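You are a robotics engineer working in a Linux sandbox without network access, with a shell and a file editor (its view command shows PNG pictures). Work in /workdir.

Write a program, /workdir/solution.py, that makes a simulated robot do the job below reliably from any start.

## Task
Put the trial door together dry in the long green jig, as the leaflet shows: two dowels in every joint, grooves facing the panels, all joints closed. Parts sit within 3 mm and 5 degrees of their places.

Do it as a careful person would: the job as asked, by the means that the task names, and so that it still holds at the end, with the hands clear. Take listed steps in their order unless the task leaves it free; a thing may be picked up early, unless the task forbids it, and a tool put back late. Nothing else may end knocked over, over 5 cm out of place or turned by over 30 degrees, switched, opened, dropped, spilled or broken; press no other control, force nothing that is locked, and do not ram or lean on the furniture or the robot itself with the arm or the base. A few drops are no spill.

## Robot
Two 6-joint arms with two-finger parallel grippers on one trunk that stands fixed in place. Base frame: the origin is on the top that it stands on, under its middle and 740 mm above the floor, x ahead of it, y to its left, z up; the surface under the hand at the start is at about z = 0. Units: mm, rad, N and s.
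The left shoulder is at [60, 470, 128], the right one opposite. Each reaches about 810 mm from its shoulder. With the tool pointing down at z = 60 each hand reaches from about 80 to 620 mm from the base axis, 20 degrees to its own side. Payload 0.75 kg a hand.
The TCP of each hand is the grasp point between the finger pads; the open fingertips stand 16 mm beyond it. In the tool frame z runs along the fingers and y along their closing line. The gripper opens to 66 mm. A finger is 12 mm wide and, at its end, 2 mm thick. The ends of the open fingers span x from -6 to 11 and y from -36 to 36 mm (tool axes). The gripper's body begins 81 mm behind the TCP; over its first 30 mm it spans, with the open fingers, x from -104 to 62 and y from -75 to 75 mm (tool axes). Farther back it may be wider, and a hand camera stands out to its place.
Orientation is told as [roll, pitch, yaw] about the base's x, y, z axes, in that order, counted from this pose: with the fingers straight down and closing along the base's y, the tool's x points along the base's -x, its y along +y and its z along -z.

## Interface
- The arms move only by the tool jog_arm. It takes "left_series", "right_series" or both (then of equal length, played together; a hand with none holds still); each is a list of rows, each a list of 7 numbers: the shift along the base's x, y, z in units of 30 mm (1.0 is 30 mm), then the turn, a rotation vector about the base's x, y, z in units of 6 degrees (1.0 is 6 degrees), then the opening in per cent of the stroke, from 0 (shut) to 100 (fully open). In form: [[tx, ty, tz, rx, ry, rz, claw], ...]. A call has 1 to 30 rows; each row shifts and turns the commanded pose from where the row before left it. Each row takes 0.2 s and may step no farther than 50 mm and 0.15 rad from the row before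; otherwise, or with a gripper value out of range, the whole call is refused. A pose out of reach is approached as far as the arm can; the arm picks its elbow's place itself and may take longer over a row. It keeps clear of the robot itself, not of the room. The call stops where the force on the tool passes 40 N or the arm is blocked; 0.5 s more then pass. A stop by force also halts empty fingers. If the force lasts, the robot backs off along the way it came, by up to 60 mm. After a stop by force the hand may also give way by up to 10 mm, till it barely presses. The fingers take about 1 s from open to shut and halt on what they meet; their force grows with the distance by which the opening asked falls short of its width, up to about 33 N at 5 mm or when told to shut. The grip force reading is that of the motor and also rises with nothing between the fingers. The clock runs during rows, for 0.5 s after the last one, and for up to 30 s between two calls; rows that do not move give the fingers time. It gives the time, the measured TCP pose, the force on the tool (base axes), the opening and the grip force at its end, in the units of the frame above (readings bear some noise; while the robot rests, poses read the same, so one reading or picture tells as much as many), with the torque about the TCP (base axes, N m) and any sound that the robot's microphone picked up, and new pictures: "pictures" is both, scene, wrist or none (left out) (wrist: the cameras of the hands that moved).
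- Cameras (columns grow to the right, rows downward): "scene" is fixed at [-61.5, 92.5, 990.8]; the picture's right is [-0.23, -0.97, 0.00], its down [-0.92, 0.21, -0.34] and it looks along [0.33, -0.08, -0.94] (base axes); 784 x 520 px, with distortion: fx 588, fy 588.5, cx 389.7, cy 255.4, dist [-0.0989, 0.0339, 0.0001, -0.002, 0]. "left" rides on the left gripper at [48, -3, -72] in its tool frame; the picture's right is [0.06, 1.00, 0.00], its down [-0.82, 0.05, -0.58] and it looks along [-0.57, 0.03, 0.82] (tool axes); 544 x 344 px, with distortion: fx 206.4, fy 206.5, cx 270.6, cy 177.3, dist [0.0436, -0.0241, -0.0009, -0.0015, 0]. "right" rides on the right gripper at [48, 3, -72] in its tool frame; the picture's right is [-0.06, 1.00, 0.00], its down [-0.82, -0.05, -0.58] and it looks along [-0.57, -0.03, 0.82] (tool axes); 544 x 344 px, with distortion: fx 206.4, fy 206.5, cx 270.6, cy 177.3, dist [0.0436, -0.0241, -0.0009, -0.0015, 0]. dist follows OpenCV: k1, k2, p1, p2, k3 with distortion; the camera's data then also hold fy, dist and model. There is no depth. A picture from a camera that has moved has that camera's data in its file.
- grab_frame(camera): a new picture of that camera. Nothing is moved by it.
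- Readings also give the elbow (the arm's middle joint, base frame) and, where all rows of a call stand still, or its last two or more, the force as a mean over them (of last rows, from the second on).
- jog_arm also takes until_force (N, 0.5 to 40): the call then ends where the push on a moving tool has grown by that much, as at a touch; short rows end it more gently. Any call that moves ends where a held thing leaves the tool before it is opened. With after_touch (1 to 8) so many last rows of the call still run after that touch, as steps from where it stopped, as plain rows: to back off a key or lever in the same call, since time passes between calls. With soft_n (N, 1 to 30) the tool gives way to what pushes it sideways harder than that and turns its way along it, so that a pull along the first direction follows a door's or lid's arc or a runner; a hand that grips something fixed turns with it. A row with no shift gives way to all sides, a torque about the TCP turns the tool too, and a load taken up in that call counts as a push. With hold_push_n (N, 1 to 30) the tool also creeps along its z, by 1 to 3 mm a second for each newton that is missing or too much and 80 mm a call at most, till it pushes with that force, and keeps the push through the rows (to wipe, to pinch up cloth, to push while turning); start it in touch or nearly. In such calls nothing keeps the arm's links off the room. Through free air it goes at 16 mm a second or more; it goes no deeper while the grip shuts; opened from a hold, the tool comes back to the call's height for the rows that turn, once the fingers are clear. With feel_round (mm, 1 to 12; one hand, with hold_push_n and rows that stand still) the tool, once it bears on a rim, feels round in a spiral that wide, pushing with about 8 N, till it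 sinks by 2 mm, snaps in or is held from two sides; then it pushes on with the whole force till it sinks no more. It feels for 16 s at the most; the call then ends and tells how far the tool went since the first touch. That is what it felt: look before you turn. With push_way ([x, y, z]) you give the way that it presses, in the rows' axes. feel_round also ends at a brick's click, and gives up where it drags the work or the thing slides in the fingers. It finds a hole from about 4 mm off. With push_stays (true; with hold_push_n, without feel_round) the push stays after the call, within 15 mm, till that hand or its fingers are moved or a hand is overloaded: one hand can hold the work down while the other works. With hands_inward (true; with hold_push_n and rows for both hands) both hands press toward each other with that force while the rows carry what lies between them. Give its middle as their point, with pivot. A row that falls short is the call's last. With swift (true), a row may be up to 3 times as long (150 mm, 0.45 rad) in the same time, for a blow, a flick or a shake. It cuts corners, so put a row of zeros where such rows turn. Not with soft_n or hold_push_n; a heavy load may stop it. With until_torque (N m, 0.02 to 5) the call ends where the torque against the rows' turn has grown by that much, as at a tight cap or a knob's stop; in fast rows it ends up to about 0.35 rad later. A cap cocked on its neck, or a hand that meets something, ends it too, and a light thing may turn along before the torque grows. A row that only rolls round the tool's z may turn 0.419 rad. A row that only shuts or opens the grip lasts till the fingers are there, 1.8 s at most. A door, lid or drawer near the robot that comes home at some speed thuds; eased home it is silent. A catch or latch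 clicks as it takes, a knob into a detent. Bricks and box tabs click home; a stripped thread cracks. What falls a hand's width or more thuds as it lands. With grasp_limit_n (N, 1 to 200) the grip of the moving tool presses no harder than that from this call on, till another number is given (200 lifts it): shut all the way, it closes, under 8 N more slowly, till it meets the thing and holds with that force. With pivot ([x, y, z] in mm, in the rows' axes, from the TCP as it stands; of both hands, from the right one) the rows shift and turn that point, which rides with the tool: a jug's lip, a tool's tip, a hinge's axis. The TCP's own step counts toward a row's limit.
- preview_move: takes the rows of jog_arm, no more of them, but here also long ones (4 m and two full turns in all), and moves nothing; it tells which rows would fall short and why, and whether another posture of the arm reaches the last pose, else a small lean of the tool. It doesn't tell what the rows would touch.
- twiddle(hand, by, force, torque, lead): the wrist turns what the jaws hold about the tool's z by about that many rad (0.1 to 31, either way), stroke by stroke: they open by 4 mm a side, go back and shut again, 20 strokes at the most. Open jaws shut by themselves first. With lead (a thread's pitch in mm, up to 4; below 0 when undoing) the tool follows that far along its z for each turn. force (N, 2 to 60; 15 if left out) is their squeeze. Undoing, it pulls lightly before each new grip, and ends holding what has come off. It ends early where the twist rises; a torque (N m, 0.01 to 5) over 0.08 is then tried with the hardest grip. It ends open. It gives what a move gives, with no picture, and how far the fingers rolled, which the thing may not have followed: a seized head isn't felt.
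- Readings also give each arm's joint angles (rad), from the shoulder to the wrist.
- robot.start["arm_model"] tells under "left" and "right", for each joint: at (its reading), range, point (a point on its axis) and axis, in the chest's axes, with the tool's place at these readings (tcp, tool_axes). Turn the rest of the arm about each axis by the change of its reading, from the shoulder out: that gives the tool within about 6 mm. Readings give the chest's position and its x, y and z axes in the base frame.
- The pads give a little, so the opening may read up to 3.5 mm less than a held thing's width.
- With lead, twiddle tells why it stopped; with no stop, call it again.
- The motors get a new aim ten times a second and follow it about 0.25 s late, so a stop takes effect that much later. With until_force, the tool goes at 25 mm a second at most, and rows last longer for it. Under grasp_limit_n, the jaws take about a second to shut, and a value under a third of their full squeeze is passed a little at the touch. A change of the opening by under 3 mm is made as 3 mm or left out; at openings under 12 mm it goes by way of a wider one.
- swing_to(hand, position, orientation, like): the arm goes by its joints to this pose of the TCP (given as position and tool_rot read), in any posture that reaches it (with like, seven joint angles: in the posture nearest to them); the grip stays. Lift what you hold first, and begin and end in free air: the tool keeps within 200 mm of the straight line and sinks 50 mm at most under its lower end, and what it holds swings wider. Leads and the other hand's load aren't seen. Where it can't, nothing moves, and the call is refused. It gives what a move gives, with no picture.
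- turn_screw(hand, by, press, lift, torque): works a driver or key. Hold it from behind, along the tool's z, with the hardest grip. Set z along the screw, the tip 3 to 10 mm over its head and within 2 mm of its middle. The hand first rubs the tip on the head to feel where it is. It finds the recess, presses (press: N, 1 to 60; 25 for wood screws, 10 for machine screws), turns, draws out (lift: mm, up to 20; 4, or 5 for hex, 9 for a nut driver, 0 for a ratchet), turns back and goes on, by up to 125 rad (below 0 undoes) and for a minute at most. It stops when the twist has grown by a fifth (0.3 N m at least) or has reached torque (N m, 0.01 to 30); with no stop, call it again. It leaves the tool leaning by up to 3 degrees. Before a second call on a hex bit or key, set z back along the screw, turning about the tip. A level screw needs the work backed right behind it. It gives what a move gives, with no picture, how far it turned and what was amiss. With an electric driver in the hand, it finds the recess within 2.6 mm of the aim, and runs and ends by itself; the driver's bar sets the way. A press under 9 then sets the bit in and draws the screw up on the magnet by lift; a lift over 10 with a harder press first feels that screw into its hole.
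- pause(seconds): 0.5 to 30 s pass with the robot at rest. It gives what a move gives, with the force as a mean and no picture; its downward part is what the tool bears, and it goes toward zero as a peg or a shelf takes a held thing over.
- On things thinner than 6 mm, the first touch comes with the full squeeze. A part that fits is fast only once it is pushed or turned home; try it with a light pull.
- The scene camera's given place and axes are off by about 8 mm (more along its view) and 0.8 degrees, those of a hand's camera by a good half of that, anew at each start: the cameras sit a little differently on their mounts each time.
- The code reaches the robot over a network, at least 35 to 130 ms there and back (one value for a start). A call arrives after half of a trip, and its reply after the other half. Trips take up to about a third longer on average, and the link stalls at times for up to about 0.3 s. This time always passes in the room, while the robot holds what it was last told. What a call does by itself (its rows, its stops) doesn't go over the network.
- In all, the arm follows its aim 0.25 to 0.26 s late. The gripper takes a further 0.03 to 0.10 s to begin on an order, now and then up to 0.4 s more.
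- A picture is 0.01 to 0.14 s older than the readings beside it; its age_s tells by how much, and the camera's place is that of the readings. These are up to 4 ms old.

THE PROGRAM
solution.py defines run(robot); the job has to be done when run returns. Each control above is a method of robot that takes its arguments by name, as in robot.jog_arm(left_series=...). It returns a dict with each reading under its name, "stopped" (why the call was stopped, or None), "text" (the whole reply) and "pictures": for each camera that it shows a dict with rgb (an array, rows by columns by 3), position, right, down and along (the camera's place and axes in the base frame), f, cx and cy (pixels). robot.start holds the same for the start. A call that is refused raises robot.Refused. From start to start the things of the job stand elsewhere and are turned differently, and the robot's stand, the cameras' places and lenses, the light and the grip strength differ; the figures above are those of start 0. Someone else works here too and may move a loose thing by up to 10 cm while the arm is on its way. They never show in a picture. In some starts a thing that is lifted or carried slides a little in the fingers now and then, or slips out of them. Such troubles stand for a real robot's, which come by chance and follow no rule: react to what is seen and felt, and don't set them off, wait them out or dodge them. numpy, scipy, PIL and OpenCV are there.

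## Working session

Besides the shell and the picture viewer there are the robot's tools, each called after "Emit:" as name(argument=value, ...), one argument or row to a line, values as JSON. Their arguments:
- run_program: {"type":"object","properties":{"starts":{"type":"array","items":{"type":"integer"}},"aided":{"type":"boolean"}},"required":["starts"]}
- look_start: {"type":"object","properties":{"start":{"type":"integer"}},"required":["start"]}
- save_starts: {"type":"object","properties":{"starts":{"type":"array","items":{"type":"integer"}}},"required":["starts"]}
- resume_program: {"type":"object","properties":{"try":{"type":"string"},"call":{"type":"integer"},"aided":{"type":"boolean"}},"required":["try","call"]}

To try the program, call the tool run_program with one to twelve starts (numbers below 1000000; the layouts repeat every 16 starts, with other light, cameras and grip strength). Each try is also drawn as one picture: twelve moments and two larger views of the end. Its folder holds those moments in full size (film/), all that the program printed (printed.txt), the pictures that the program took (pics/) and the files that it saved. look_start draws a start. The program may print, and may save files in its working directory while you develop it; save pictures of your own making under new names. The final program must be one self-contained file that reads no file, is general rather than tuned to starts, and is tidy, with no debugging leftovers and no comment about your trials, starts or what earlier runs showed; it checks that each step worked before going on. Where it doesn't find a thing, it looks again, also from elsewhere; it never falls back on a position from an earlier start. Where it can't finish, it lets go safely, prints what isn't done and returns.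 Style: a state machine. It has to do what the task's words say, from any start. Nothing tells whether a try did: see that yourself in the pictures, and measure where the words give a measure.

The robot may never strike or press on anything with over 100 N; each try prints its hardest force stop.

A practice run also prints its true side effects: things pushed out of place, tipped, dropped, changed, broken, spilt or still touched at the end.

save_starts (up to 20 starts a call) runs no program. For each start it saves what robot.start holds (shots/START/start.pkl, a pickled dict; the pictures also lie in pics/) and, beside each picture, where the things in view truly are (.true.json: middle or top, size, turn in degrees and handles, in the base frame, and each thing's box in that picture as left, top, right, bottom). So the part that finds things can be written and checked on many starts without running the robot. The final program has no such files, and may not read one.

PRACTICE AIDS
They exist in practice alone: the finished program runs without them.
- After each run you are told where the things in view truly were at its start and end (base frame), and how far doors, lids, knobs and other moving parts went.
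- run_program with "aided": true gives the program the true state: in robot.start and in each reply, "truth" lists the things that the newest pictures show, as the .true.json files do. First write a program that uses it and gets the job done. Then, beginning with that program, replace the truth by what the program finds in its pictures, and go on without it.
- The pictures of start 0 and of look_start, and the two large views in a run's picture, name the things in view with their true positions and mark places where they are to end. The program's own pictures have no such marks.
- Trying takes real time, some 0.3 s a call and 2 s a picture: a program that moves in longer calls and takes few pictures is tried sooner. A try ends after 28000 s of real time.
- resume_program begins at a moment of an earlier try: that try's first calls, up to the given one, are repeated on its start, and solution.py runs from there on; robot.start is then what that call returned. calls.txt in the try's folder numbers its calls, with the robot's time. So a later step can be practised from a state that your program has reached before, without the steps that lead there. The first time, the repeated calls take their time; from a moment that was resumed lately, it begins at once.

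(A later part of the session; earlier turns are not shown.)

```bash
cd /workdir && cat src/c_vision.py
```

```text
# ------------------------------------------------------------------------------------ vision

ALL_ROUND = unit(np.mgrid[-1:2, -1:2, -1:2].reshape(3, -1).T)


def tone(rgb):
    """Brightness and two colour contrasts, as logarithms: light and colour cast only shift them."""
    mix = np.float32([[0.2, 1.5, 0], [0.2, -1.5, 1.5], [0.2, 0, -1.5]])
    return np.log(np.asarray(rgb, np.float32) + 12) @ mix


def sample(image, spots):
    """The image's values at a two-dimensional array of pixel places."""
    return cv2.remap(image, spots.astype(np.float32), None, cv2.INTER_LINEAR, borderMode=cv2.BORDER_REPLICATE)


def rise(change, steps):
    """The part of changes in tone that goes the expected way; where none is expected, any way counts."""
    return np.where(steps.any(-1), (change * steps).sum(-1), norm(change, axis=-1))


class Picture:
    """A camera's picture, with the arms' postures and openings at that time."""

    def __init__(self, camera, data, reply):
        self.rgb, self.hand = np.ascontiguousarray(data["rgb"]), camera if camera in SIDE else None
        self.q = {hand: read_posture(reply, hand) for hand in SIDE}
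        self.opening = {hand: reply[hand + "_grip_width"] for hand in SIDE}
        self.focal = np.array([data["f"], data.get("fy", data["f"])])
        self.centre = np.array([data["cx"], data["cy"]])
        self.dist = np.array(data.get("dist", np.zeros(5)), float)
        axes = np.array([data["right"], data["down"], data["along"]]).T
        self.told = pose(data["position"], Rotation.from_matrix(axes).as_matrix())
        self.sharp = cv2.GaussianBlur(self.rgb.astype(np.float32), (0, 0), 0.6)
        self.tones = {blur: tone(cv2.GaussianBlur(self.sharp, (0, 0), blur)) for blur in (1, 2)}
        self.free = None

    def cover(self, image, hulls):
        """Fills in the outlines of convex sets of points that are given in the camera's axes."""
        for hull in hulls:
            points = hull[hull[:, 2] > 10]
            if len(points):
                cv2.fillConvexPoly(image, cv2.convexHull(np.int32(np.round(self.pixels(points)))), 1)
        return image

    def shows(self, spots):
        u, v = np.moveaxis(np.round(spots).astype(int), -1, 0)
        return self.free[np.clip(v, 0, self.free.shape[0] - 1), np.clip(u, 0, self.free.shape[1] - 1)]

    def pixels(self, points):
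        """Where points that are given in the camera's axes appear."""
        x, y = np.moveaxis(points[..., :2] / np.maximum(points[..., 2:], 1e-3), -1, 0)
        k1, k2, p1, p2, k3 = self.dist
        r2 = np.minimum(x * x + y * y, 2.9)
        scale = 1 + r2 * (k1 + r2 * (k2 + r2 * k3)) + 2 * np.clip(p1 * y + p2 * x, -0.05, 0.05)
        return np.stack([x * scale + p2 * r2, y * scale + p1 * r2], -1) * self.focal + self.centre

    def rays(self, spots):
        matrix = np.diag([*self.focal, 1.0])
        matrix[:2, 2] = self.centre
        flat = cv2.undistortPointsIter(spots.reshape(-1, 1, 2), matrix, self.dist, None, None, (3, 25, 1e-3))
        return np.c_[flat[:, 0], np.ones(len(flat))]

    def contrast(self, spots, normals, steps, blur):
        """How well edges at these places (one row for each guess) show the expected steps in tone."""
        reach = normals * (blur + 0.5)
        change = sample(self.tones[blur], spots + reach) - sample(self.tones[blur], spots - reach)
        return np.where(self.shows(spots), np.tanh(rise(change, steps) / 0.25), 0.15).mean(-1)

    def find_edges(self, spots, normals, steps, reach):
        """For each spot: how far along its normal the expected edge lies, and whether there is one."""
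        offsets = np.arange(-np.ceil(reach) - 1.5, np.ceil(reach) + 1.6, 0.5)
        line = spots[:, None] + normals[:, None] * offsets[:, None]
        along = normals[:, None, ::-1] * (1, -1)
        profile = sum(sample(self.sharp, line + along * k) for k in (-0.8, 0, 0.8)) / 3
        tones = tone(profile)
        step = rise(tones[:, 5:-1] - tones[:, 1:-5], steps[:, None])
        slope = norm(profile[:, 3:-1] - profile[:, 1:-3], axis=2)
        before, here, after = slope[:, :-2], slope[:, 1:-1], slope[:, 2:]
        peak = (here >= before) & (here > after) & (here > 5) & (step > 0.04)
        score = peak * np.minimum(step, 0.25) * np.exp(-0.5 * (offsets[3:-3] / reach) ** 2)
        best = np.arange(len(spots)), score.argmax(1)
        fine = (before - after)[best] / np.minimum((before - 2 * here + after)[best], -1e-6)
        return offsets[3:-3][best[1]] + 0.25 * np.clip(fine, -1, 1), score[best] > 0


class Unknown:
    """Six numbers of the filter's state: a pose, corrected in its own axes, or six joint errors."""

    def __init__(self, value, first):
        self.value, self.rows = value, slice(first, first + 6)

    def corrected(self, change):
        d = change[self.rows]
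        return self.value + d if self.value.ndim == 1 else self.value @ pose(d[:3], rot(d[3:]))


class Body:
    """A thing of the job.  Its place is given in the axes of its bearer: a hand, a body or None for the bench."""

    def __init__(self, shape, place, bearer):
        self.shape, self.place, self.bearer = shape, place, bearer
        self.veiled = 0.0  # a holder may hide it up to this height


class World:
    """What is known of the things, of the arms' errors and of the cameras' mounts."""

    OFFSET = np.array([1.2, 1.2, 1.2, 3, 3, 3]) * DEG
    DRIFT = np.array([0.06, 0.06, 0.06, 0.1, 0.1, 0.1]) * DEG
    JITTER = np.array([0.035, 0.035, 0.04, 0.06, 0.06, 0.06]) * DEG

    def __init__(self, scene, mounts, postures):
        self.unknowns, self.cov, self.bodies = [], np.zeros((0, 0)), []
        self.random = np.random.default_rng(0)
        self.q = dict(postures)
        self.scene = self.unknown(scene, np.zeros(6))
        self.mount = {h: self.unknown(mounts[h], [4, 4, 6] + [0.3 * DEG] * 3) for h in SIDE}
        self.errors = {h: [self.unknown(np.zeros(6), spread) for spread in (self.OFFSET, self.DRIFT, self.JITTER)]
                       for h in SIDE}

    def unknown(self, value, spread):
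        self.unknowns.append(Unknown(value, len(self.cov)))
        self.cov = np.pad(self.cov, (0, 6))
        self.cov[-6:, -6:] = np.diag(np.square(spread))
        return self.unknowns[-1]

    def add(self, shape, place, spread, bearer=None):
        self.bodies.append(Body(shape, self.unknown(place, spread), bearer))
        return self.bodies[-1]

    def state(self):
        return {u: u.value for u in self.unknowns}, self.cov.copy(), dict(self.q), list(self.bodies)

    def restore(self, state):
        values, cov, q, bodies = state
        self.unknowns, self.cov, self.q, self.bodies = list(values), cov.copy(), dict(q), list(bodies)
        for unknown, value in values.items():
            unknown.value = value

    def best_of(self, fit, options):
        """Tries a fit with each option, keeps the outcome of the one that scores best and tells that score."""
        before, outcomes = self.state(), []
        for option in options:
            outcomes.append((fit(option), self.state()))
            self.restore(before)
        score, state = max(outcomes, key=lambda outcome: outcome[0])
        self.restore(state)
        return score

    def fade(self, unknown, keep, added):
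        self.cov[unknown.rows] *= np.reshape(keep, (-1, 1))
        self.cov[:, unknown.rows] *= keep
        self.cov[unknown.rows, unknown.rows] += added

    def moved(self, hand, q):
        """Takes a new posture of an arm; its small errors change with the way it has gone."""
        if np.array_equal(q, self.q[hand]):
            return
        _, drift, jitter = self.errors[hand]
        change = np.abs(q - self.q[hand])
        for error, spread, keep in ((drift, self.DRIFT, np.exp(-norm(change) / 0.5 - change / 0.05)),
                                    (jitter, self.JITTER, np.exp(-change / 0.001))):
            error.value = error.value * keep
            self.fade(error, keep, np.diag(spread**2 * (1 - keep**2)))
        self.q[hand] = q

    def loosen(self, body, spread, about=(0, 0, 0), keep=1.0):
        """Allows that a body has shifted and turned, in its own axes, about a point of it."""
        A = adjoint(pose(about))
        self.fade(body.place, keep, A @ np.diag(np.square(spread)) @ A.T)

    def put(self, body, bearer, place, spread, about=(0, 0, 0)):
        """Hands a body over to a new bearer, in whose axes the place is given."""
        body.bearer, body.place.value, body.veiled = bearer, place, 0.0
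        self.loosen(body, spread, about, keep=0.0)

    def turn_about(self, body):
        """Gives a body the axes of its twin that is turned half round."""
        body.place.value = body.place.value @ HALF_TURN
        self.fade(body.place, np.array([-1.0, -1, 1, -1, -1, 1]), 0.0)

    def joint_error(self, hand):
        return sum(error.value for error in self.errors[hand])

    def tool(self, hand):
        return forward(hand, self.q[hand] + self.joint_error(hand))[0]

    def place(self, body):
        """The pose of a body or of any other bearer in the base frame."""
        if isinstance(body, Body):
            return self.place(body.bearer) @ body.place.value
        return self.tool(body) if body else np.eye(4)

    def chain(self, bearer, unknown):
        """A pose in the base frame, and its twist for a change of each number of the state."""
        T, A = np.eye(4), np.zeros((6, len(self.cov)))
        if isinstance(bearer, Body):
            T, A = self.chain(bearer.bearer, bearer.place)
        elif bearer:
            T, axes = forward(bearer, self.q[bearer] + self.joint_error(bearer))
            for error in self.errors[bearer]:
                A[:, error.rows] = axes
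        T = T @ unknown.value
        A[:, unknown.rows] = adjoint(T)
        return T, A

    def camera(self, picture):
        for hand in SIDE:
            self.moved(hand, picture.q[hand])
        return self.chain(picture.hand, self.mount.get(picture.hand, self.scene))

    def mask(self, picture):
        """Marks the pixels that the robot does not cover."""
        robot, view = np.zeros(picture.rgb.shape[:2], np.uint8), inv(self.camera(picture)[0])
        for hand, opening in picture.opening.items():
            if hand != picture.hand:
                balls = arm_balls(hand, self.q[hand] + self.joint_error(hand), opening)[:, None]
                picture.cover(robot, apply(view, balls[..., :3]) + balls[..., 3:] * ALL_ROUND)
                continue
            for sign in (1, -1):
                line = picture.pixels(apply(inv(self.mount[hand].value), finger_outline(sign, opening)))
                base, low = line[0] - (0, 6), line[-1] + 3 * (line[-1] - line[-2])
                outline = [base + (sign * 600, 0), base, *line, low, low + (sign * 600, 0)]
                cv2.fillPoly(robot, [np.int32(np.round(outline))], 1)
        robot[[0, -1]] = robot[:, [0, -1]] = 1
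        picture.free = cv2.dilate(robot, cv2.getStructuringElement(cv2.MORPH_ELLIPSE, (7, 7))) == 0
        return picture

    def view(self, picture, body):
        """A body's pose in the camera's axes, and its twist in its own axes for each number of the state."""
        (camera, by_camera), (place, by_place) = self.camera(picture), self.chain(body.bearer, body.place)
        return inv(camera) @ place, adjoint(inv(place)) @ (by_place - by_camera)

    def cast(self, eye, rays):
        """Depth, paint and unsigned normal of what the rays hit."""
        depth = np.where(rays[:, 2] < -1e-3, (eye[2] + 5) / np.maximum(-rays[:, 2], 1e-3), 1e6)
        x, y, _ = (eye + rays * depth[:, None]).T
        paint = np.where((x > 0) & (x < 490) & (np.abs(y) < 480), BENCH, BACKDROP)
        normal = np.tile(Z, (len(rays), 1))
        for body in self.bodies:
            T = self.place(body)
            far, colour, face = body.shape.cast(apply(inv(T), eye), rays @ T[:3, :3])
            hit = far < depth
            depth[hit], paint[hit] = far[hit], colour[hit]
            normal[hit] = 0.3 if body.shape is DOWEL else np.abs(T[:3, face[hit]].T)
        return depth, paint, normal

    def outline(self, picture, body):
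        """The points on a body's edges that should show well, with their normals and steps in tone.

        The step is zero where it cannot be foreseen: at a dowel, before the backdrop, between two upright faces.
        """
        camera, view = self.camera(picture)[0], self.view(picture, body)[0]
        points, ways = body.shape.edges(inv(view)[:3, 3])
        seen = apply(view, points)
        spots = picture.pixels(seen)
        along = picture.pixels(apply(view, points + 0.2 * ways)) - spots
        normals = unit(along)[:, ::-1] * (1, -1)
        rows = np.flatnonzero((seen[:, 2] > 20) & (norm(seen[:, :2], axis=1) < 1.5 * seen[:, 2])
                              & picture.shows(spots))
        rows = rows[self.cast(camera[:3, 3], seen[rows] @ camera[:3, :3].T)[0] > 1 - 0.3 / seen[rows, 2]]
        cells = np.c_[np.round(spots[rows] / (1.5 if body.shape is DOWEL else 2.5)), np.round(ways[rows])]
        rows = rows[np.unique(cells, axis=0, return_index=True)[1]]
        if not len(rows):
            return points[rows], normals[rows], np.zeros((0, 3))
        beside = spots[rows] + normals[rows] * np.array([-2.2, -0.3, 0.3, 2.2])[:, None, None]
        _, paint, facing = self.cast(camera[:3, 3], picture.rays(beside) @ camera[:3, :3].T)
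        looks = np.c_[tone(COLOURS[paint] * (0.55 + 0.45 * facing[:, 2:])), 0.15 * facing[:, :2]]
        paint, changes = paint.reshape(4, -1), np.diff(looks.reshape(4, -1, 5), axis=0)
        before, size, after = norm(changes, axis=2)
        good = (size > 0.12) & (np.maximum(before, after) < 0.6 * size) & (paint != VAGUE).all(0)
        good &= apply(camera, seen[rows])[:, 2] > body.veiled + 3
        steps = changes[1, :, :3]
        foreseen = (norm(steps, axis=1) > 0.12) & ~np.isin(paint[1:3], (BACKDROP, BEECH)).any(0)
        foreseen &= (paint[1:3] != SAGE).all(0) | (paint[1:3] == BENCH).any(0)
        return points[rows[good]], normals[rows[good]], (unit(steps) * foreseen[:, None])[good]

    @staticmethod
    def flow(picture, view, points):
        """Where a body's points appear, and how that changes with a twist of the body."""
        spots = picture.pixels(apply(view, points))
        moved = np.stack([points + 0.01 * e for e in np.eye(3)] + [points + np.cross(1e-4 * e, points)
                                                                   for e in np.eye(3)])
        change = (picture.pixels(apply(view, moved)) - spots) / np.repeat([0.01, 1e-4], 3)[:, None, None]
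        return spots, np.moveaxis(change, 0, -1)

    def search(self, picture, spots, flow, normals, steps, cov):
        """The twist, among those that the filter allows, that lays the outline best on the picture."""
        rows = self.random.permutation(len(spots))[:400]
        spots, flow, normals, steps = spots[rows], flow[rows], normals[rows], steps[rows]
        root = np.linalg.cholesky(cov + 1e-14 * np.eye(6))
        flow = np.float32(flow @ root).reshape(-1, 6).T
        guesses = self.random.normal(size=(2500, 6)) * self.random.uniform(0.2, 1.5, (2500, 1))
        for blur in (2, 2, 2, 1, 1, 1):
            moved = np.float32(spots) + (np.float32(guesses) @ flow).reshape(len(guesses), -1, 2)
            score = picture.contrast(moved, np.float32(normals), steps, blur) - 0.004 * (guesses**2).sum(1)
            best = guesses[np.argsort(-score)[:20]]
            scatter = self.random.normal(size=(300, 20)) @ (best - best.mean(0)) / 8
            guesses = np.vstack([best, best[self.random.integers(0, 6, 300)] + scatter])
        return root @ best[0]

    def observe(self, picture, body, need=0.5):
        """Fits a body to a picture.  Tells the share of its outline that was found, and the outline's size.

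        The filter takes the fit only if that share is as large as needed.
        """
        view, A = self.view(picture, body)
        start = [Unknown(u.value, u.rows.start) for u in self.unknowns]
        gain, shift = self.cov @ A.T, np.zeros(6)
        cov = A @ gain
        points, normals, steps = self.outline(picture, body)
        if len(points) < 8:
            return 0.0, 0
        slack = adjoint(pose(points.mean(0))) * np.repeat([0.1, 0.001], 3)
        cov += slack @ slack.T
        spots, flow = self.flow(picture, view, points)
        doubt = np.sqrt(np.percentile(np.einsum("nik,kl,nil->n", flow, cov, flow), 80))

        def settle(twist):
            change = gain @ np.linalg.solve(cov, twist)
            for unknown, was in zip(self.unknowns, start):
                unknown.value = was.corrected(change)

        if doubt > 1.3:
            shift = self.search(picture, spots, flow, normals, steps, cov)
        for reach in (3, 2, 1.5):
            if doubt > 1.3 and reach != 2:
                settle(shift)
                points, normals, steps = self.outline(picture, body)
                if len(points) < 8:
                    settle(0 * shift)
                    return 0.0, 0
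            spots, flow = self.flow(picture, view @ pose(shift[:3], rot(shift[3:])), points)
            offset, found = picture.find_edges(spots, normals, steps, reach)
            J = np.einsum("ni,nik->nk", normals, flow)
            target = offset + J @ shift
            for _ in range(6):
                weight = found / (1 + ((target - J @ shift) / (0.3 * reach)) ** 2) / 0.8**2
                information = J.T @ (J * weight[:, None])
                shift = np.linalg.solve(information + inv(cov), J.T @ (weight * target))
        share = np.mean(found & (np.abs(target - J @ shift) < 0.8))
        settle(shift * (share >= need))
        if share >= need:
            self.cov -= gain @ np.linalg.solve(np.eye(6) + information @ cov, information) @ gain.T
            self.cov = (self.cov + self.cov.T) / 2
        return share, len(points)

    def see_fingers(self, picture):
        """Finds how a camera sits on its hand from the outline of the open fingers."""
        mount, share = self.mount[picture.hand], np.linspace(0.15, 0.85, 12)[:, None]
        points, ways, signs = [], [], []
        for sign in (1, -1):
            back, ridge, front, rear, low = finger_outline(sign, picture.opening[picture.hand])
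            for a, b in (((back + ridge) / 2, ridge), (front, rear), (rear, (rear + low) / 2)):
                points.append(a + share * (b - a))
                ways.append(np.tile(sign * unit(b - a), (len(share), 1)))
        points, ways = np.vstack(points), np.vstack(ways)
        view, A = inv(mount.value), -adjoint(mount.value)
        gain = self.cov[:, mount.rows] @ A.T
        cov = A @ gain[mount.rows] + np.diag(np.repeat([0.1, 0.002], 3) ** 2)
        spots, flow = self.flow(picture, view, points)
        normals = unit(picture.pixels(apply(view, points + ways)) - spots)[:, ::-1] * (-1, 1)
        steps = np.tile(np.float32([1, 0, 0]), (len(points), 1))
        picture.free = np.ones(picture.rgb.shape[:2], bool)
        shift = self.search(picture, spots, flow, normals, steps, cov)
        for reach in (3, 2, 1.5):
            spots, flow = self.flow(picture, view @ pose(shift[:3], rot(shift[3:])), points)
            offset, found = picture.find_edges(spots, normals, steps, reach)
            J = np.einsum("ni,nik->nk", normals, flow)
            target = offset + J @ shift
            for _ in range(6):
                weight = found / (1 + ((target - J @ shift) / (0.3 * reach)) ** 2) / 0.8**2
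                information = J.T @ (J * weight[:, None])
                shift = np.linalg.solve(information + inv(cov), J.T @ (weight * target))
        share = np.mean(found & (np.abs(target - J @ shift) < 0.8))
        if share >= 0.6:
            change = gain @ np.linalg.solve(cov, shift)
            for unknown in self.unknowns:
                unknown.value = unknown.corrected(change)
            self.cov -= gain @ np.linalg.solve(np.eye(6) + information @ cov, information) @ gain.T
        return share
```

```bash
cd /workdir && cat src/d_find.py src/e_motion.py
```

```text
# ---------------------------------------------------------------------------- finding things

CELL = 3.0
BENCH_GRID = np.stack(np.meshgrid(np.arange(30, 660, CELL), np.arange(-500, 500, CELL), 0, indexing="ij"), -1)[:, :, 0]
UNSURE = (4, 4, 3, 0.01, 0.015, 0.04)


def paint_map(world, picture, paint):
    """How much each pixel has the colour of a paint, judged against the colour of the bench."""
    spots = picture.pixels(apply(inv(world.camera(picture)[0]), BENCH_GRID[:150:5, ::5]))
    shown = picture.shows(spots)
    if shown.sum() < 20:
        return None
    colour = (picture.tones[1] - np.median(sample(picture.tones[1], spots)[shown], 0))[..., 1:]
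    wanted = (tone(COLOURS[paint]) - tone(COLOURS[BENCH]))[1:]
    strength = np.clip(colour @ wanted / (wanted @ wanted) * 2.5 - 0.4, 0, 1)
    return np.float32(strength * np.clip((unit(colour) @ unit(wanted) - 0.86) / 0.08, 0, 1))


def footprints(world, pictures, shape, heights, count):
    """The likeliest places on the bench for a block of a shape's paint and footprint that fills these heights."""
    size, (total, views) = shape.footprint, np.zeros((2,) + BENCH_GRID.shape[:2], np.float32)
    for picture in pictures:
        view, painted = inv(world.camera(picture)[0]), paint_map(world, picture, shape.paint)
        if painted is None:
            continue
        known = picture.cover(0 * painted, [apply(view @ world.place(b), b.shape.corners) for b in world.bodies])
        for height in heights:
            spots = picture.pixels(apply(view, BENCH_GRID + height * Z))
            shown = picture.shows(spots) * (1 - sample(known, spots))
            total += shown * np.log(0.1 + sample(painted, spots))
            views += shown
    filled = np.exp((total + 0.3 * np.log(0.3)) / (views + 0.3))
    reach = int((norm(size) / 2 + 18) / CELL)
    around = np.moveaxis(np.mgrid[-reach:reach + 1, -reach:reach + 1], 0, -1) * CELL
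    best, angles = np.zeros((2,) + filled.shape)
    for angle in np.arange(0, np.pi, 2 * CELL / max(size)):
        outside = (np.abs(around @ rot(Z * angle)[:2, :2]) - np.divide(size, 2)).max(-1)
        inner, ring = np.clip(0.5 - outside / CELL, 0, 1), (outside > 3) & (outside < 15)
        score = cv2.filter2D(filled, -1, np.float32(inner / inner.sum() - 1.2 * ring / ring.sum()))
        angles[score > best] = angle
        best = np.maximum(best, score)
    places = []
    while len(places) < count and best.max() > 0.02:
        cell = np.unravel_index(best.argmax(), best.shape)
        places.append(pose(BENCH_GRID[cell], rot(Z * angles[cell])))
        best[(np.abs(apply(inv(places[-1]), BENCH_GRID)[..., :2]) < np.divide(size, 2) + 15).all(-1)] = 0
    return places


def find_standing(world, pictures, shapes, count=1, spread=UNSURE):
    """Adds up to so many things of like shapes to the world, those that the pictures bear out best."""
    _, long, high = shapes[0].size
    foot, veiled = (0, 0) if shapes[0] in (JIG, RACK) else (HOLDER_FLOOR, min(HOLDER_TOP, 0.53 * high))

    def fit(shape, place, doubt):
        body = world.add(shape, place, doubt)
        body.veiled = veiled
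        sizes = [len(world.outline(picture, body)[0]) * world.random.uniform(0.3, 1) for picture in pictures]
        agreement(world, [pictures[k] for k in np.argsort(sizes)[::-1]], body)
        return body

    heights = np.linspace(max(veiled, 0.4 * high), foot + high - 3, 3)
    guesses = footprints(world, pictures, shapes[0], heights, count + 5)
    before, fits, found = world.state(), [], []
    for guess, shape, twist in product(guesses, shapes, (0, 8, -8)):
        body = fit(shape, guess @ pose(foot * Z, rot(Z * twist / long)), spread)
        place = world.place(body)
        if abs(place[2, 3] - foot) < 9 and place[2, 2] > np.cos(4 * DEG):
            fits.append((agreement(world, pictures, body, need=np.inf), shape, place))
        world.restore(before)
    for score, shape, place in sorted(fits, key=lambda fit: -fit[0]):
        vacant = all(b.shape.distance(apply(inv(world.place(b)) @ place, high / 2 * Z)) > 8 for b in world.bodies)
        if vacant: log('   fit', shape.size, fmt(place), int(score * 100))
        if vacant and score > (0.72 if long == RAIL_LONG else 0.5) and len(found) < count:
            found.append(fit(shape, place, np.multiply(spread, 0.25)))
    return found


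def agreement(world, pictures, body, need=0.5, floor=20):
    """The share of a body's outline that the pictures show, marked down if little of it is in view."""
    shares, counts = np.array([world.observe(picture, body, need) for picture in pictures]).T
    return shares @ counts / (counts.sum() + floor)


def calibrate(world, pictures, bodies):
    """Fits fixed things to the pictures of one camera, in several orders because a first fit may mislead."""
    def fit(first):
        for picture, body in product(pictures[first:] + pictures[:first], bodies):
            world.observe(picture, body)
        return np.mean([agreement(world, pictures, body, need=np.inf) for body in bodies])

    return world.best_of(fit, range(5))


def track(world, pictures, body, spread, about):
    """Fits a body that has likely moved by a spread about a point of it, but may have moved much farther."""
    def fit(scale):
        world.loosen(body, np.multiply(spread, abs(scale)), about)
        share = agreement(world, pictures[::np.sign(scale)], body, floor=1)
        return share - caution * np.log(abs(scale)), share, scale

    caution = 0.08 if body.shape is DOWEL else 0.03  # a dowel is easily taken for the next one
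    _, share, scale = world.best_of(fit, (1, 5, -5, 25, -25))
    if scale != 1: log('    wider', body.shape.size[1], scale, round(share, 2))
    return share


def shade(world, pictures, body, points, beside):
    """How bright points of a body are against those to either side of them, in the view where they are darkest."""
    ratios = [1.0]
    for picture, slip in product(pictures, (-0.3, 0, 0.3)):
        camera = world.camera(picture)[0]
        seen = apply(world.view(picture, body)[0], np.array(points) + np.outer(slip + np.array([0, 1, -1]), beside)[:, None])
        spots = picture.pixels(seen)
        clear = world.cast(camera[:3, 3], seen[0] @ camera[:3, :3].T)[0] > 1 - 8 / seen[0, :, 2]
        clear &= picture.shows(spots).all(0) & (norm(spots[1] - spots[2], axis=1) > 4)
        if clear.sum() >= 2:
            light = sample(picture.sharp, spots)[:, clear].mean((1, 2)) + 5
            ratios.append(light[0] / light[1:].min())
    return min(ratios)

# ------------------------------------------------------------------------------------ motion

class Trouble(Exception):
    """A step did not go as it should."""


# What stands fixed round the station, as poses and half sizes: the camera's post, the walls on the left
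# and behind the bench, and the two leaflets as far forward as they may lean.
FIXTURES = [(pose((0, 0, 400)), (25, 25, 400)), (pose((300, 700, 400)), (900, 90, 900)),
            (pose((760, 0, 400)), (90, 1200, 900))]
FIXTURES += [(pose((465, y, 0), rot(Y * 31 * DEG)) @ pose((50, 0, 150)), (50, 290, 150)) for y in (40, -780)]
ROW_UNITS = np.repeat([30, 6 * DEG], 3)
LEVERS = np.array([450, 450, 350, 220, 220, 180])  # about how far the hand goes as each joint turns


def joint_line(start, end, step):
    return list(np.linspace(start, end, int(norm((end - start) * LEVERS) / step) + 2)[1:])


class Space:
    """The room that an arm and its load have among the things and beside the other arm."""

    def __init__(self, rig, hand, floor=36.0, ignore=(), other_poses=(), opening=None):
        world, other = rig.world, OTHER[hand]
        self.hand, self.floor, self.opening = hand, floor, opening or max(rig.width(hand), rig.arms[hand].opening)
        boxes = FIXTURES + [(world.place(b) @ pose(b.shape.limits.mean(0)), b.shape.size / 2)
                            for b in world.bodies if b.bearer != hand and b not in ignore]
        self.frames, self.halves = inv([T for T, _ in boxes]), np.array([half for _, half in boxes])
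        self.other = np.vstack([arm_balls(other, inverse(other, T), rig.width(other))
                                for T in other_poses or [world.tool(other)]])
        self.load = np.zeros((0, 4))
        for body in world.bodies:
            if body.bearer == hand:
                radius, (low, high) = body.shape.size[0] / 2, body.shape.limits
                grid = [np.linspace(a + radius, b - radius, 1 + int((b - a) / 18)) for a, b in zip(low, high)]
                centres = apply(body.place.value, np.stack(np.meshgrid(*grid), -1).reshape(-1, 3))
                self.load = np.c_[centres, np.full(len(centres), radius)]

    def gaps(self, T, spare=0.0):
        """The arm's gap to each obstacle at a pose of the tool; the last is far below zero if it is out of reach."""
        q = inverse(self.hand, T)
        balls = np.vstack([arm_balls(self.hand, q, self.opening), np.c_[apply(T, self.load[:, :3]), self.load[:, 3]]])
        centres, radii = balls[:, :3], balls[:, 3]
        local = centres @ self.frames[:, :3, :3].transpose(0, 2, 1) + self.frames[:, None, :3, 3]
        things = box_distance(local, self.halves[:, None])
        arm = (cdist(centres, self.other[:, :3]) - self.other[:, 3]).min(1) - 10
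        gaps = (np.vstack([things, arm, centres[:, 2] - self.floor]) - radii).min(1)
        return np.append(gaps, 1000 if comfortable(self.hand, q, spare) else -1000)

    def room(self, T, spare=0.0):
        return self.gaps(T, spare).min()

    def route(self, start, goal, margin=18.0):
        """Waypoints of a short way that keeps a margin, which may shrink toward what is near the way's ends."""
        random, ends = np.random.default_rng(0), [(T, self.gaps(T)) for T in (start, goal)]

        def free(q):
            T, wanted = forward(self.hand, q)[0], margin
            for end, gaps in ends:
                way = span(T, end)
                wanted = np.minimum(wanted, np.r_[gaps[:-1] - 2 + 0.08 * way, gaps[-1] if way < 50 else margin])
            return np.allclose(inverse(self.hand, T), q) and (self.gaps(T) >= wanted).all()

        def grow(tree, aim):
            branch = min(tree, key=lambda path: norm((path[-1] - aim) * LEVERS))
            steps = list(takewhile(free, joint_line(branch[-1], aim, 12)))
            tree += [branch + steps[:count] for count in (len(steps) // 2, len(steps)) if count]
            return branch + steps

        roots = np.array([inverse(self.hand, T) for T in (start, goal)])
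        trees, aim, paths = [[[root]] for root in roots], roots[1], [None, None]
        for attempt in range(1500):
            first = attempt % 2
            paths[first] = grow(trees[first], aim)
            paths[1 - first] = grow(trees[1 - first], paths[first][-1])
            if np.allclose(paths[0][-1], paths[1][-1]):
                break
            share = np.clip(random.uniform(-0.5, 1.5), 0, 1)
            aim = (1 - share, share) @ roots + random.normal(0, random.choice((25, 60, 150)), 6) / LEVERS
        else:
            raise Trouble("there is no free way")
        way = paths[0] + paths[1][-2::-1]
        for _ in range(80 * bool(attempt)):
            a, b = sorted(random.choice(len(way), 2, replace=False))
            shortcut = joint_line(way[a], way[b], 12)
            if len(shortcut) < b - a and all(map(free, random.permutation(shortcut))):
                way[a + 1:b + 1] = shortcut
        return [forward(self.hand, q)[0] for q in way[:0:-2][::-1]]


class Arm:
    """The commanded state of an arm, and the dead band that friction gives each of its joints."""

    # The middle and the half width of the bands, and what each mm of lever of the hand's weight adds to them.
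    MIDDLE = DEG * np.array([(0, 0.21, -0.04, 0.03, -0.07, 0), (0, -0.00344, -0.00084, -0.0054, -0.0031, 0)])
    HALF = DEG * np.array([(0.125, 0.16, 0.22, 0.155, 0.225, 0.12), (0, 0.0021, 0.00085, 0.0004, 0.0005, 0)])
    SCATTER = np.repeat([0.38, 0.13 * DEG], 3)  # of the pose that a call ends at
    GIVE = DEG / np.array([3000, 4000, 7000, 1800, 2800, 1000])  # of each joint, for a torque of 1 N mm

    def __init__(self, hand, reply):
        self.hand, self.aim, self.opening = hand, read_pose(reply, hand), 66.0
        self.trim = np.zeros((2, 6))  # what this arm's bands have turned out to differ by

    def lead(self, q, ways):
        """By how much the command has to lead joints that move these ways, or that are to stay put."""
        lever = -effects(self.hand, q, -100 * Z)[2]
        middle = self.MIDDLE[0] + self.MIDDLE[1] * lever + self.trim[0]
        return middle + np.sign(ways) * (self.HALF[0] + self.HALF[1] * np.abs(lever) + self.trim[1])

    def learn(self, q, travel):
        miss = np.clip(inverse(self.hand, self.aim) - q - self.lead(q, travel), -0.3 * DEG, 0.3 * DEG)
        self.trim += 0.05 * np.array([miss, miss * np.sign(travel)]) * (travel != 0) - 0.01 * self.trim

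    def commands(self, q, postures, strain):
        """Commanded poses that take the joints through postures and ease them to rest, and each one's last travel."""
        aims, travel = [self.aim], np.zeros(6)
        for count, posture in enumerate(postures, 1):
            change = posture - q
            moves = np.abs(change) > np.where(change * travel > 0, 0.0, 0.02 * DEG)
            travel = np.where(moves, change + travel * (change * travel > 0), travel)
            q = q + change * moves
            command = q + self.lead(q, travel) + strain * min(count / 3, 1)
            aims += straight(aims[-1], forward(self.hand, command)[0], 31)
        almost = shifted(aims[-1], 0.07 * difference(aims[-2], aims[-1]))
        return [*aims[1:-1], almost, aims[-1], aims[-1], aims[-1]], travel

    def rows(self, aims):
        rows = []
        for aim in aims:
            step = np.round(difference(aim, self.aim) / ROW_UNITS, 3)
            rows.append([*map(float, step), float(np.clip(self.opening / 0.66, 0, 100))])
            self.aim = shifted(self.aim, step * ROW_UNITS)
        return rows


class Rig:
    """The robot, moved in true poses: its errors, as far as the world knows them, are allowed for."""

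    def __init__(self, robot):
        self.robot, self.reply = robot, robot.start
        self.arms = {h: Arm(h, self.reply) for h in SIDE}
        told = {name: Picture(name, data, self.reply).told for name, data in self.reply["pictures"].items()}
        self.world = World(told["scene"], {h: inv(read_pose(self.reply, h)) @ told[h] for h in SIDE},
                           {h: read_posture(self.reply, h) for h in SIDE})

    def take(self, reply):
        self.reply = reply
        for hand in SIDE:
            self.world.moved(hand, read_posture(reply, hand))

    def width(self, hand):
        return self.reply[hand + "_grip_width"]

    def force(self, hand):
        return np.array(self.reply.get(hand + "_mean force", self.reply[hand + "_ft_force"]))

    def picture(self, camera):
        data = self.robot.grab_frame(camera=camera)["pictures"][camera]
        return self.world.mask(Picture(camera, data, self.reply))

    def play(self, aims, **options):
        """Sends commanded poses, one for each row.  Tells whether the call was cut short."""
        count = max(map(len, aims.values()))
        for first in range(0, count, 30):
            series = {h + "_series": self.arms[h].rows((a + a[-1:] * count)[first:min(first + 30, count)])
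                      for h, a in aims.items()}
            self.take(self.robot.jog_arm(**series, **options))
            if self.reply["stopped"] or "out of reach" in self.reply["text"]:
                for hand in aims:
                    self.arms[hand].aim = read_pose(self.reply, hand)
                return True
        return False

    def swing(self, hand, command):
        """Gives the joints a command outright, which leaves the commanded pose exactly known."""
        aim = forward(hand, command)[0]
        angles = Rotation.from_matrix(aim[:3, :3] @ TOOL_DOWN).as_euler("xyz")
        self.take(self.robot.swing_to(hand=hand, position=aim[:3, 3].tolist(), orientation=angles.tolist(),
                                      like=np.insert(command, 2, 0).tolist()))
        self.arms[hand].aim = aim

    def relax(self, hand):
        """Lets an arm stay where it is without pushing."""
        q = self.world.q[hand]
        try:
            self.swing(hand, q + self.arms[hand].lead(q, 0))
        except self.robot.Refused:
            log('  RELAX REFUSED')
            self.play({hand: self.arms[hand].commands(q, [q], 0.0)[0]})

    def follow(self, paths, strain=0.0):
        """Takes one arm or both through lists of joint readings; a strain of the joints makes it push."""
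        plans = {hand: self.arms[hand].commands(self.world.q[hand], path, strain) for hand, path in paths.items()}
        if self.play({hand: aims for hand, (aims, _) in plans.items()}):
            for hand in paths:
                self.relax(hand)
            raise Trouble("a move was cut short")
        return {hand: travel for hand, (_, travel) in plans.items()}

    def free_move(self, paths):
        for hand, travel in self.follow(paths).items():
            log('    lead', hand, np.sign(travel), (inverse(hand, self.arms[hand].aim) - self.world.q[hand] - self.arms[hand].lead(self.world.q[hand], travel)) / DEG)
            self.arms[hand].learn(self.world.q[hand], travel)

    def line(self, hand, waypoints, step=24.0):
        """Joint readings along straight lines through true poses."""
        poses = [self.world.tool(hand)]
        for goal in waypoints:
            poses += straight(poses[-1], goal, step)
        return np.array([inverse(hand, T) - self.world.joint_error(hand) for T in poses[1:]])

    def go(self, hand, *waypoints, step=24.0):
        self.free_move({hand: self.line(hand, waypoints, step)})

    def travel(self, hand, goal):
        """Goes to a pose by a way that is clear of everything known."""
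        self.go(hand, *Space(self, hand).route(self.world.tool(hand), goal))

    def effects(self, hand, point):
        return effects(hand, self.world.q[hand] + self.world.joint_error(hand), point)

    def nudge(self, hand, goal, point, limits):
        """A fine move by only those joints that are worth their scatter, judged at a point of the tool."""
        wanted = np.r_[difference(goal @ pose(point), self.world.tool(hand) @ pose(point)) / limits, np.zeros(6)]
        gains = np.r_[self.effects(hand, point) / np.reshape(limits, (6, 1)), np.eye(6) / (6 * DEG)]
        scatter = np.minimum(norm(inv(self.effects(hand, 0 * Z)) * Arm.SCATTER, axis=1), 0.2 * DEG)
        choices = []
        for used in list(product((0, 1), repeat=6))[1:]:
            change = np.linalg.lstsq(gains * used, wanted, rcond=1e-9)[0] * used
            left = np.abs(gains @ change - wanted)
            choices.append((norm(np.maximum(left, 8 * left - 4))**2 + norm(gains * used * scatter)**2, change))
        q, change = self.world.q[hand], min(choices, key=lambda choice: choice[0])[1]
        self.free_move({hand: joint_line(q, q + change, 8)})

    def sink(self, hand, point, depth):
        """Joint readings that lower a point of the tool by the shoulder alone, so that it cannot stray."""
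        q = self.world.q[hand]
        return joint_line(q, q - np.eye(6)[1] * depth / self.effects(hand, point)[2, 1], 3)

    def steer(self, hand, point, shift):
        """Joint readings that shift a point of the tool a little by the shoulder and the wrist, which rub least."""
        joints = np.eye(6)[:, [1, 3, 4, 5]]
        return self.world.q[hand] + joints @ np.linalg.solve(self.effects(hand, point)[[0, 1, 2, 5]] @ joints, [*shift, 0])

    def sweep(self, hand, path, point, sway=(0, 0), force=0.0, pace=1.0, fade=6):
        """Follows a path in touch and bears down, while the wrist sways a point of the tool along x and y.

        The sway dies away over the last so many rows.
        """
        gains = self.effects(hand, point)
        path = [*path] + [path[-1]] * (max(26, fade + 6) - len(path) if any(sway) else 3 * bool(force))
        k = np.arange(1, len(path) + 1)[:, None]
        figure = np.sin(pace * k * (1.1, 0.75)) * np.minimum(np.minimum(k / 6, (k[::-1] - 1) / fade), 1) * sway
        path += np.pad(figure @ inv(gains[[0, 1, 5], 3:]).T[:2], ((0, 0), (3, 0)))
        self.follow({hand: path}, -gains[2] * Arm.GIVE * force)

    def jaws(self, hand, opening):
        self.arms[hand].opening = opening
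        self.play({hand: [self.arms[hand].aim] * 3})
```

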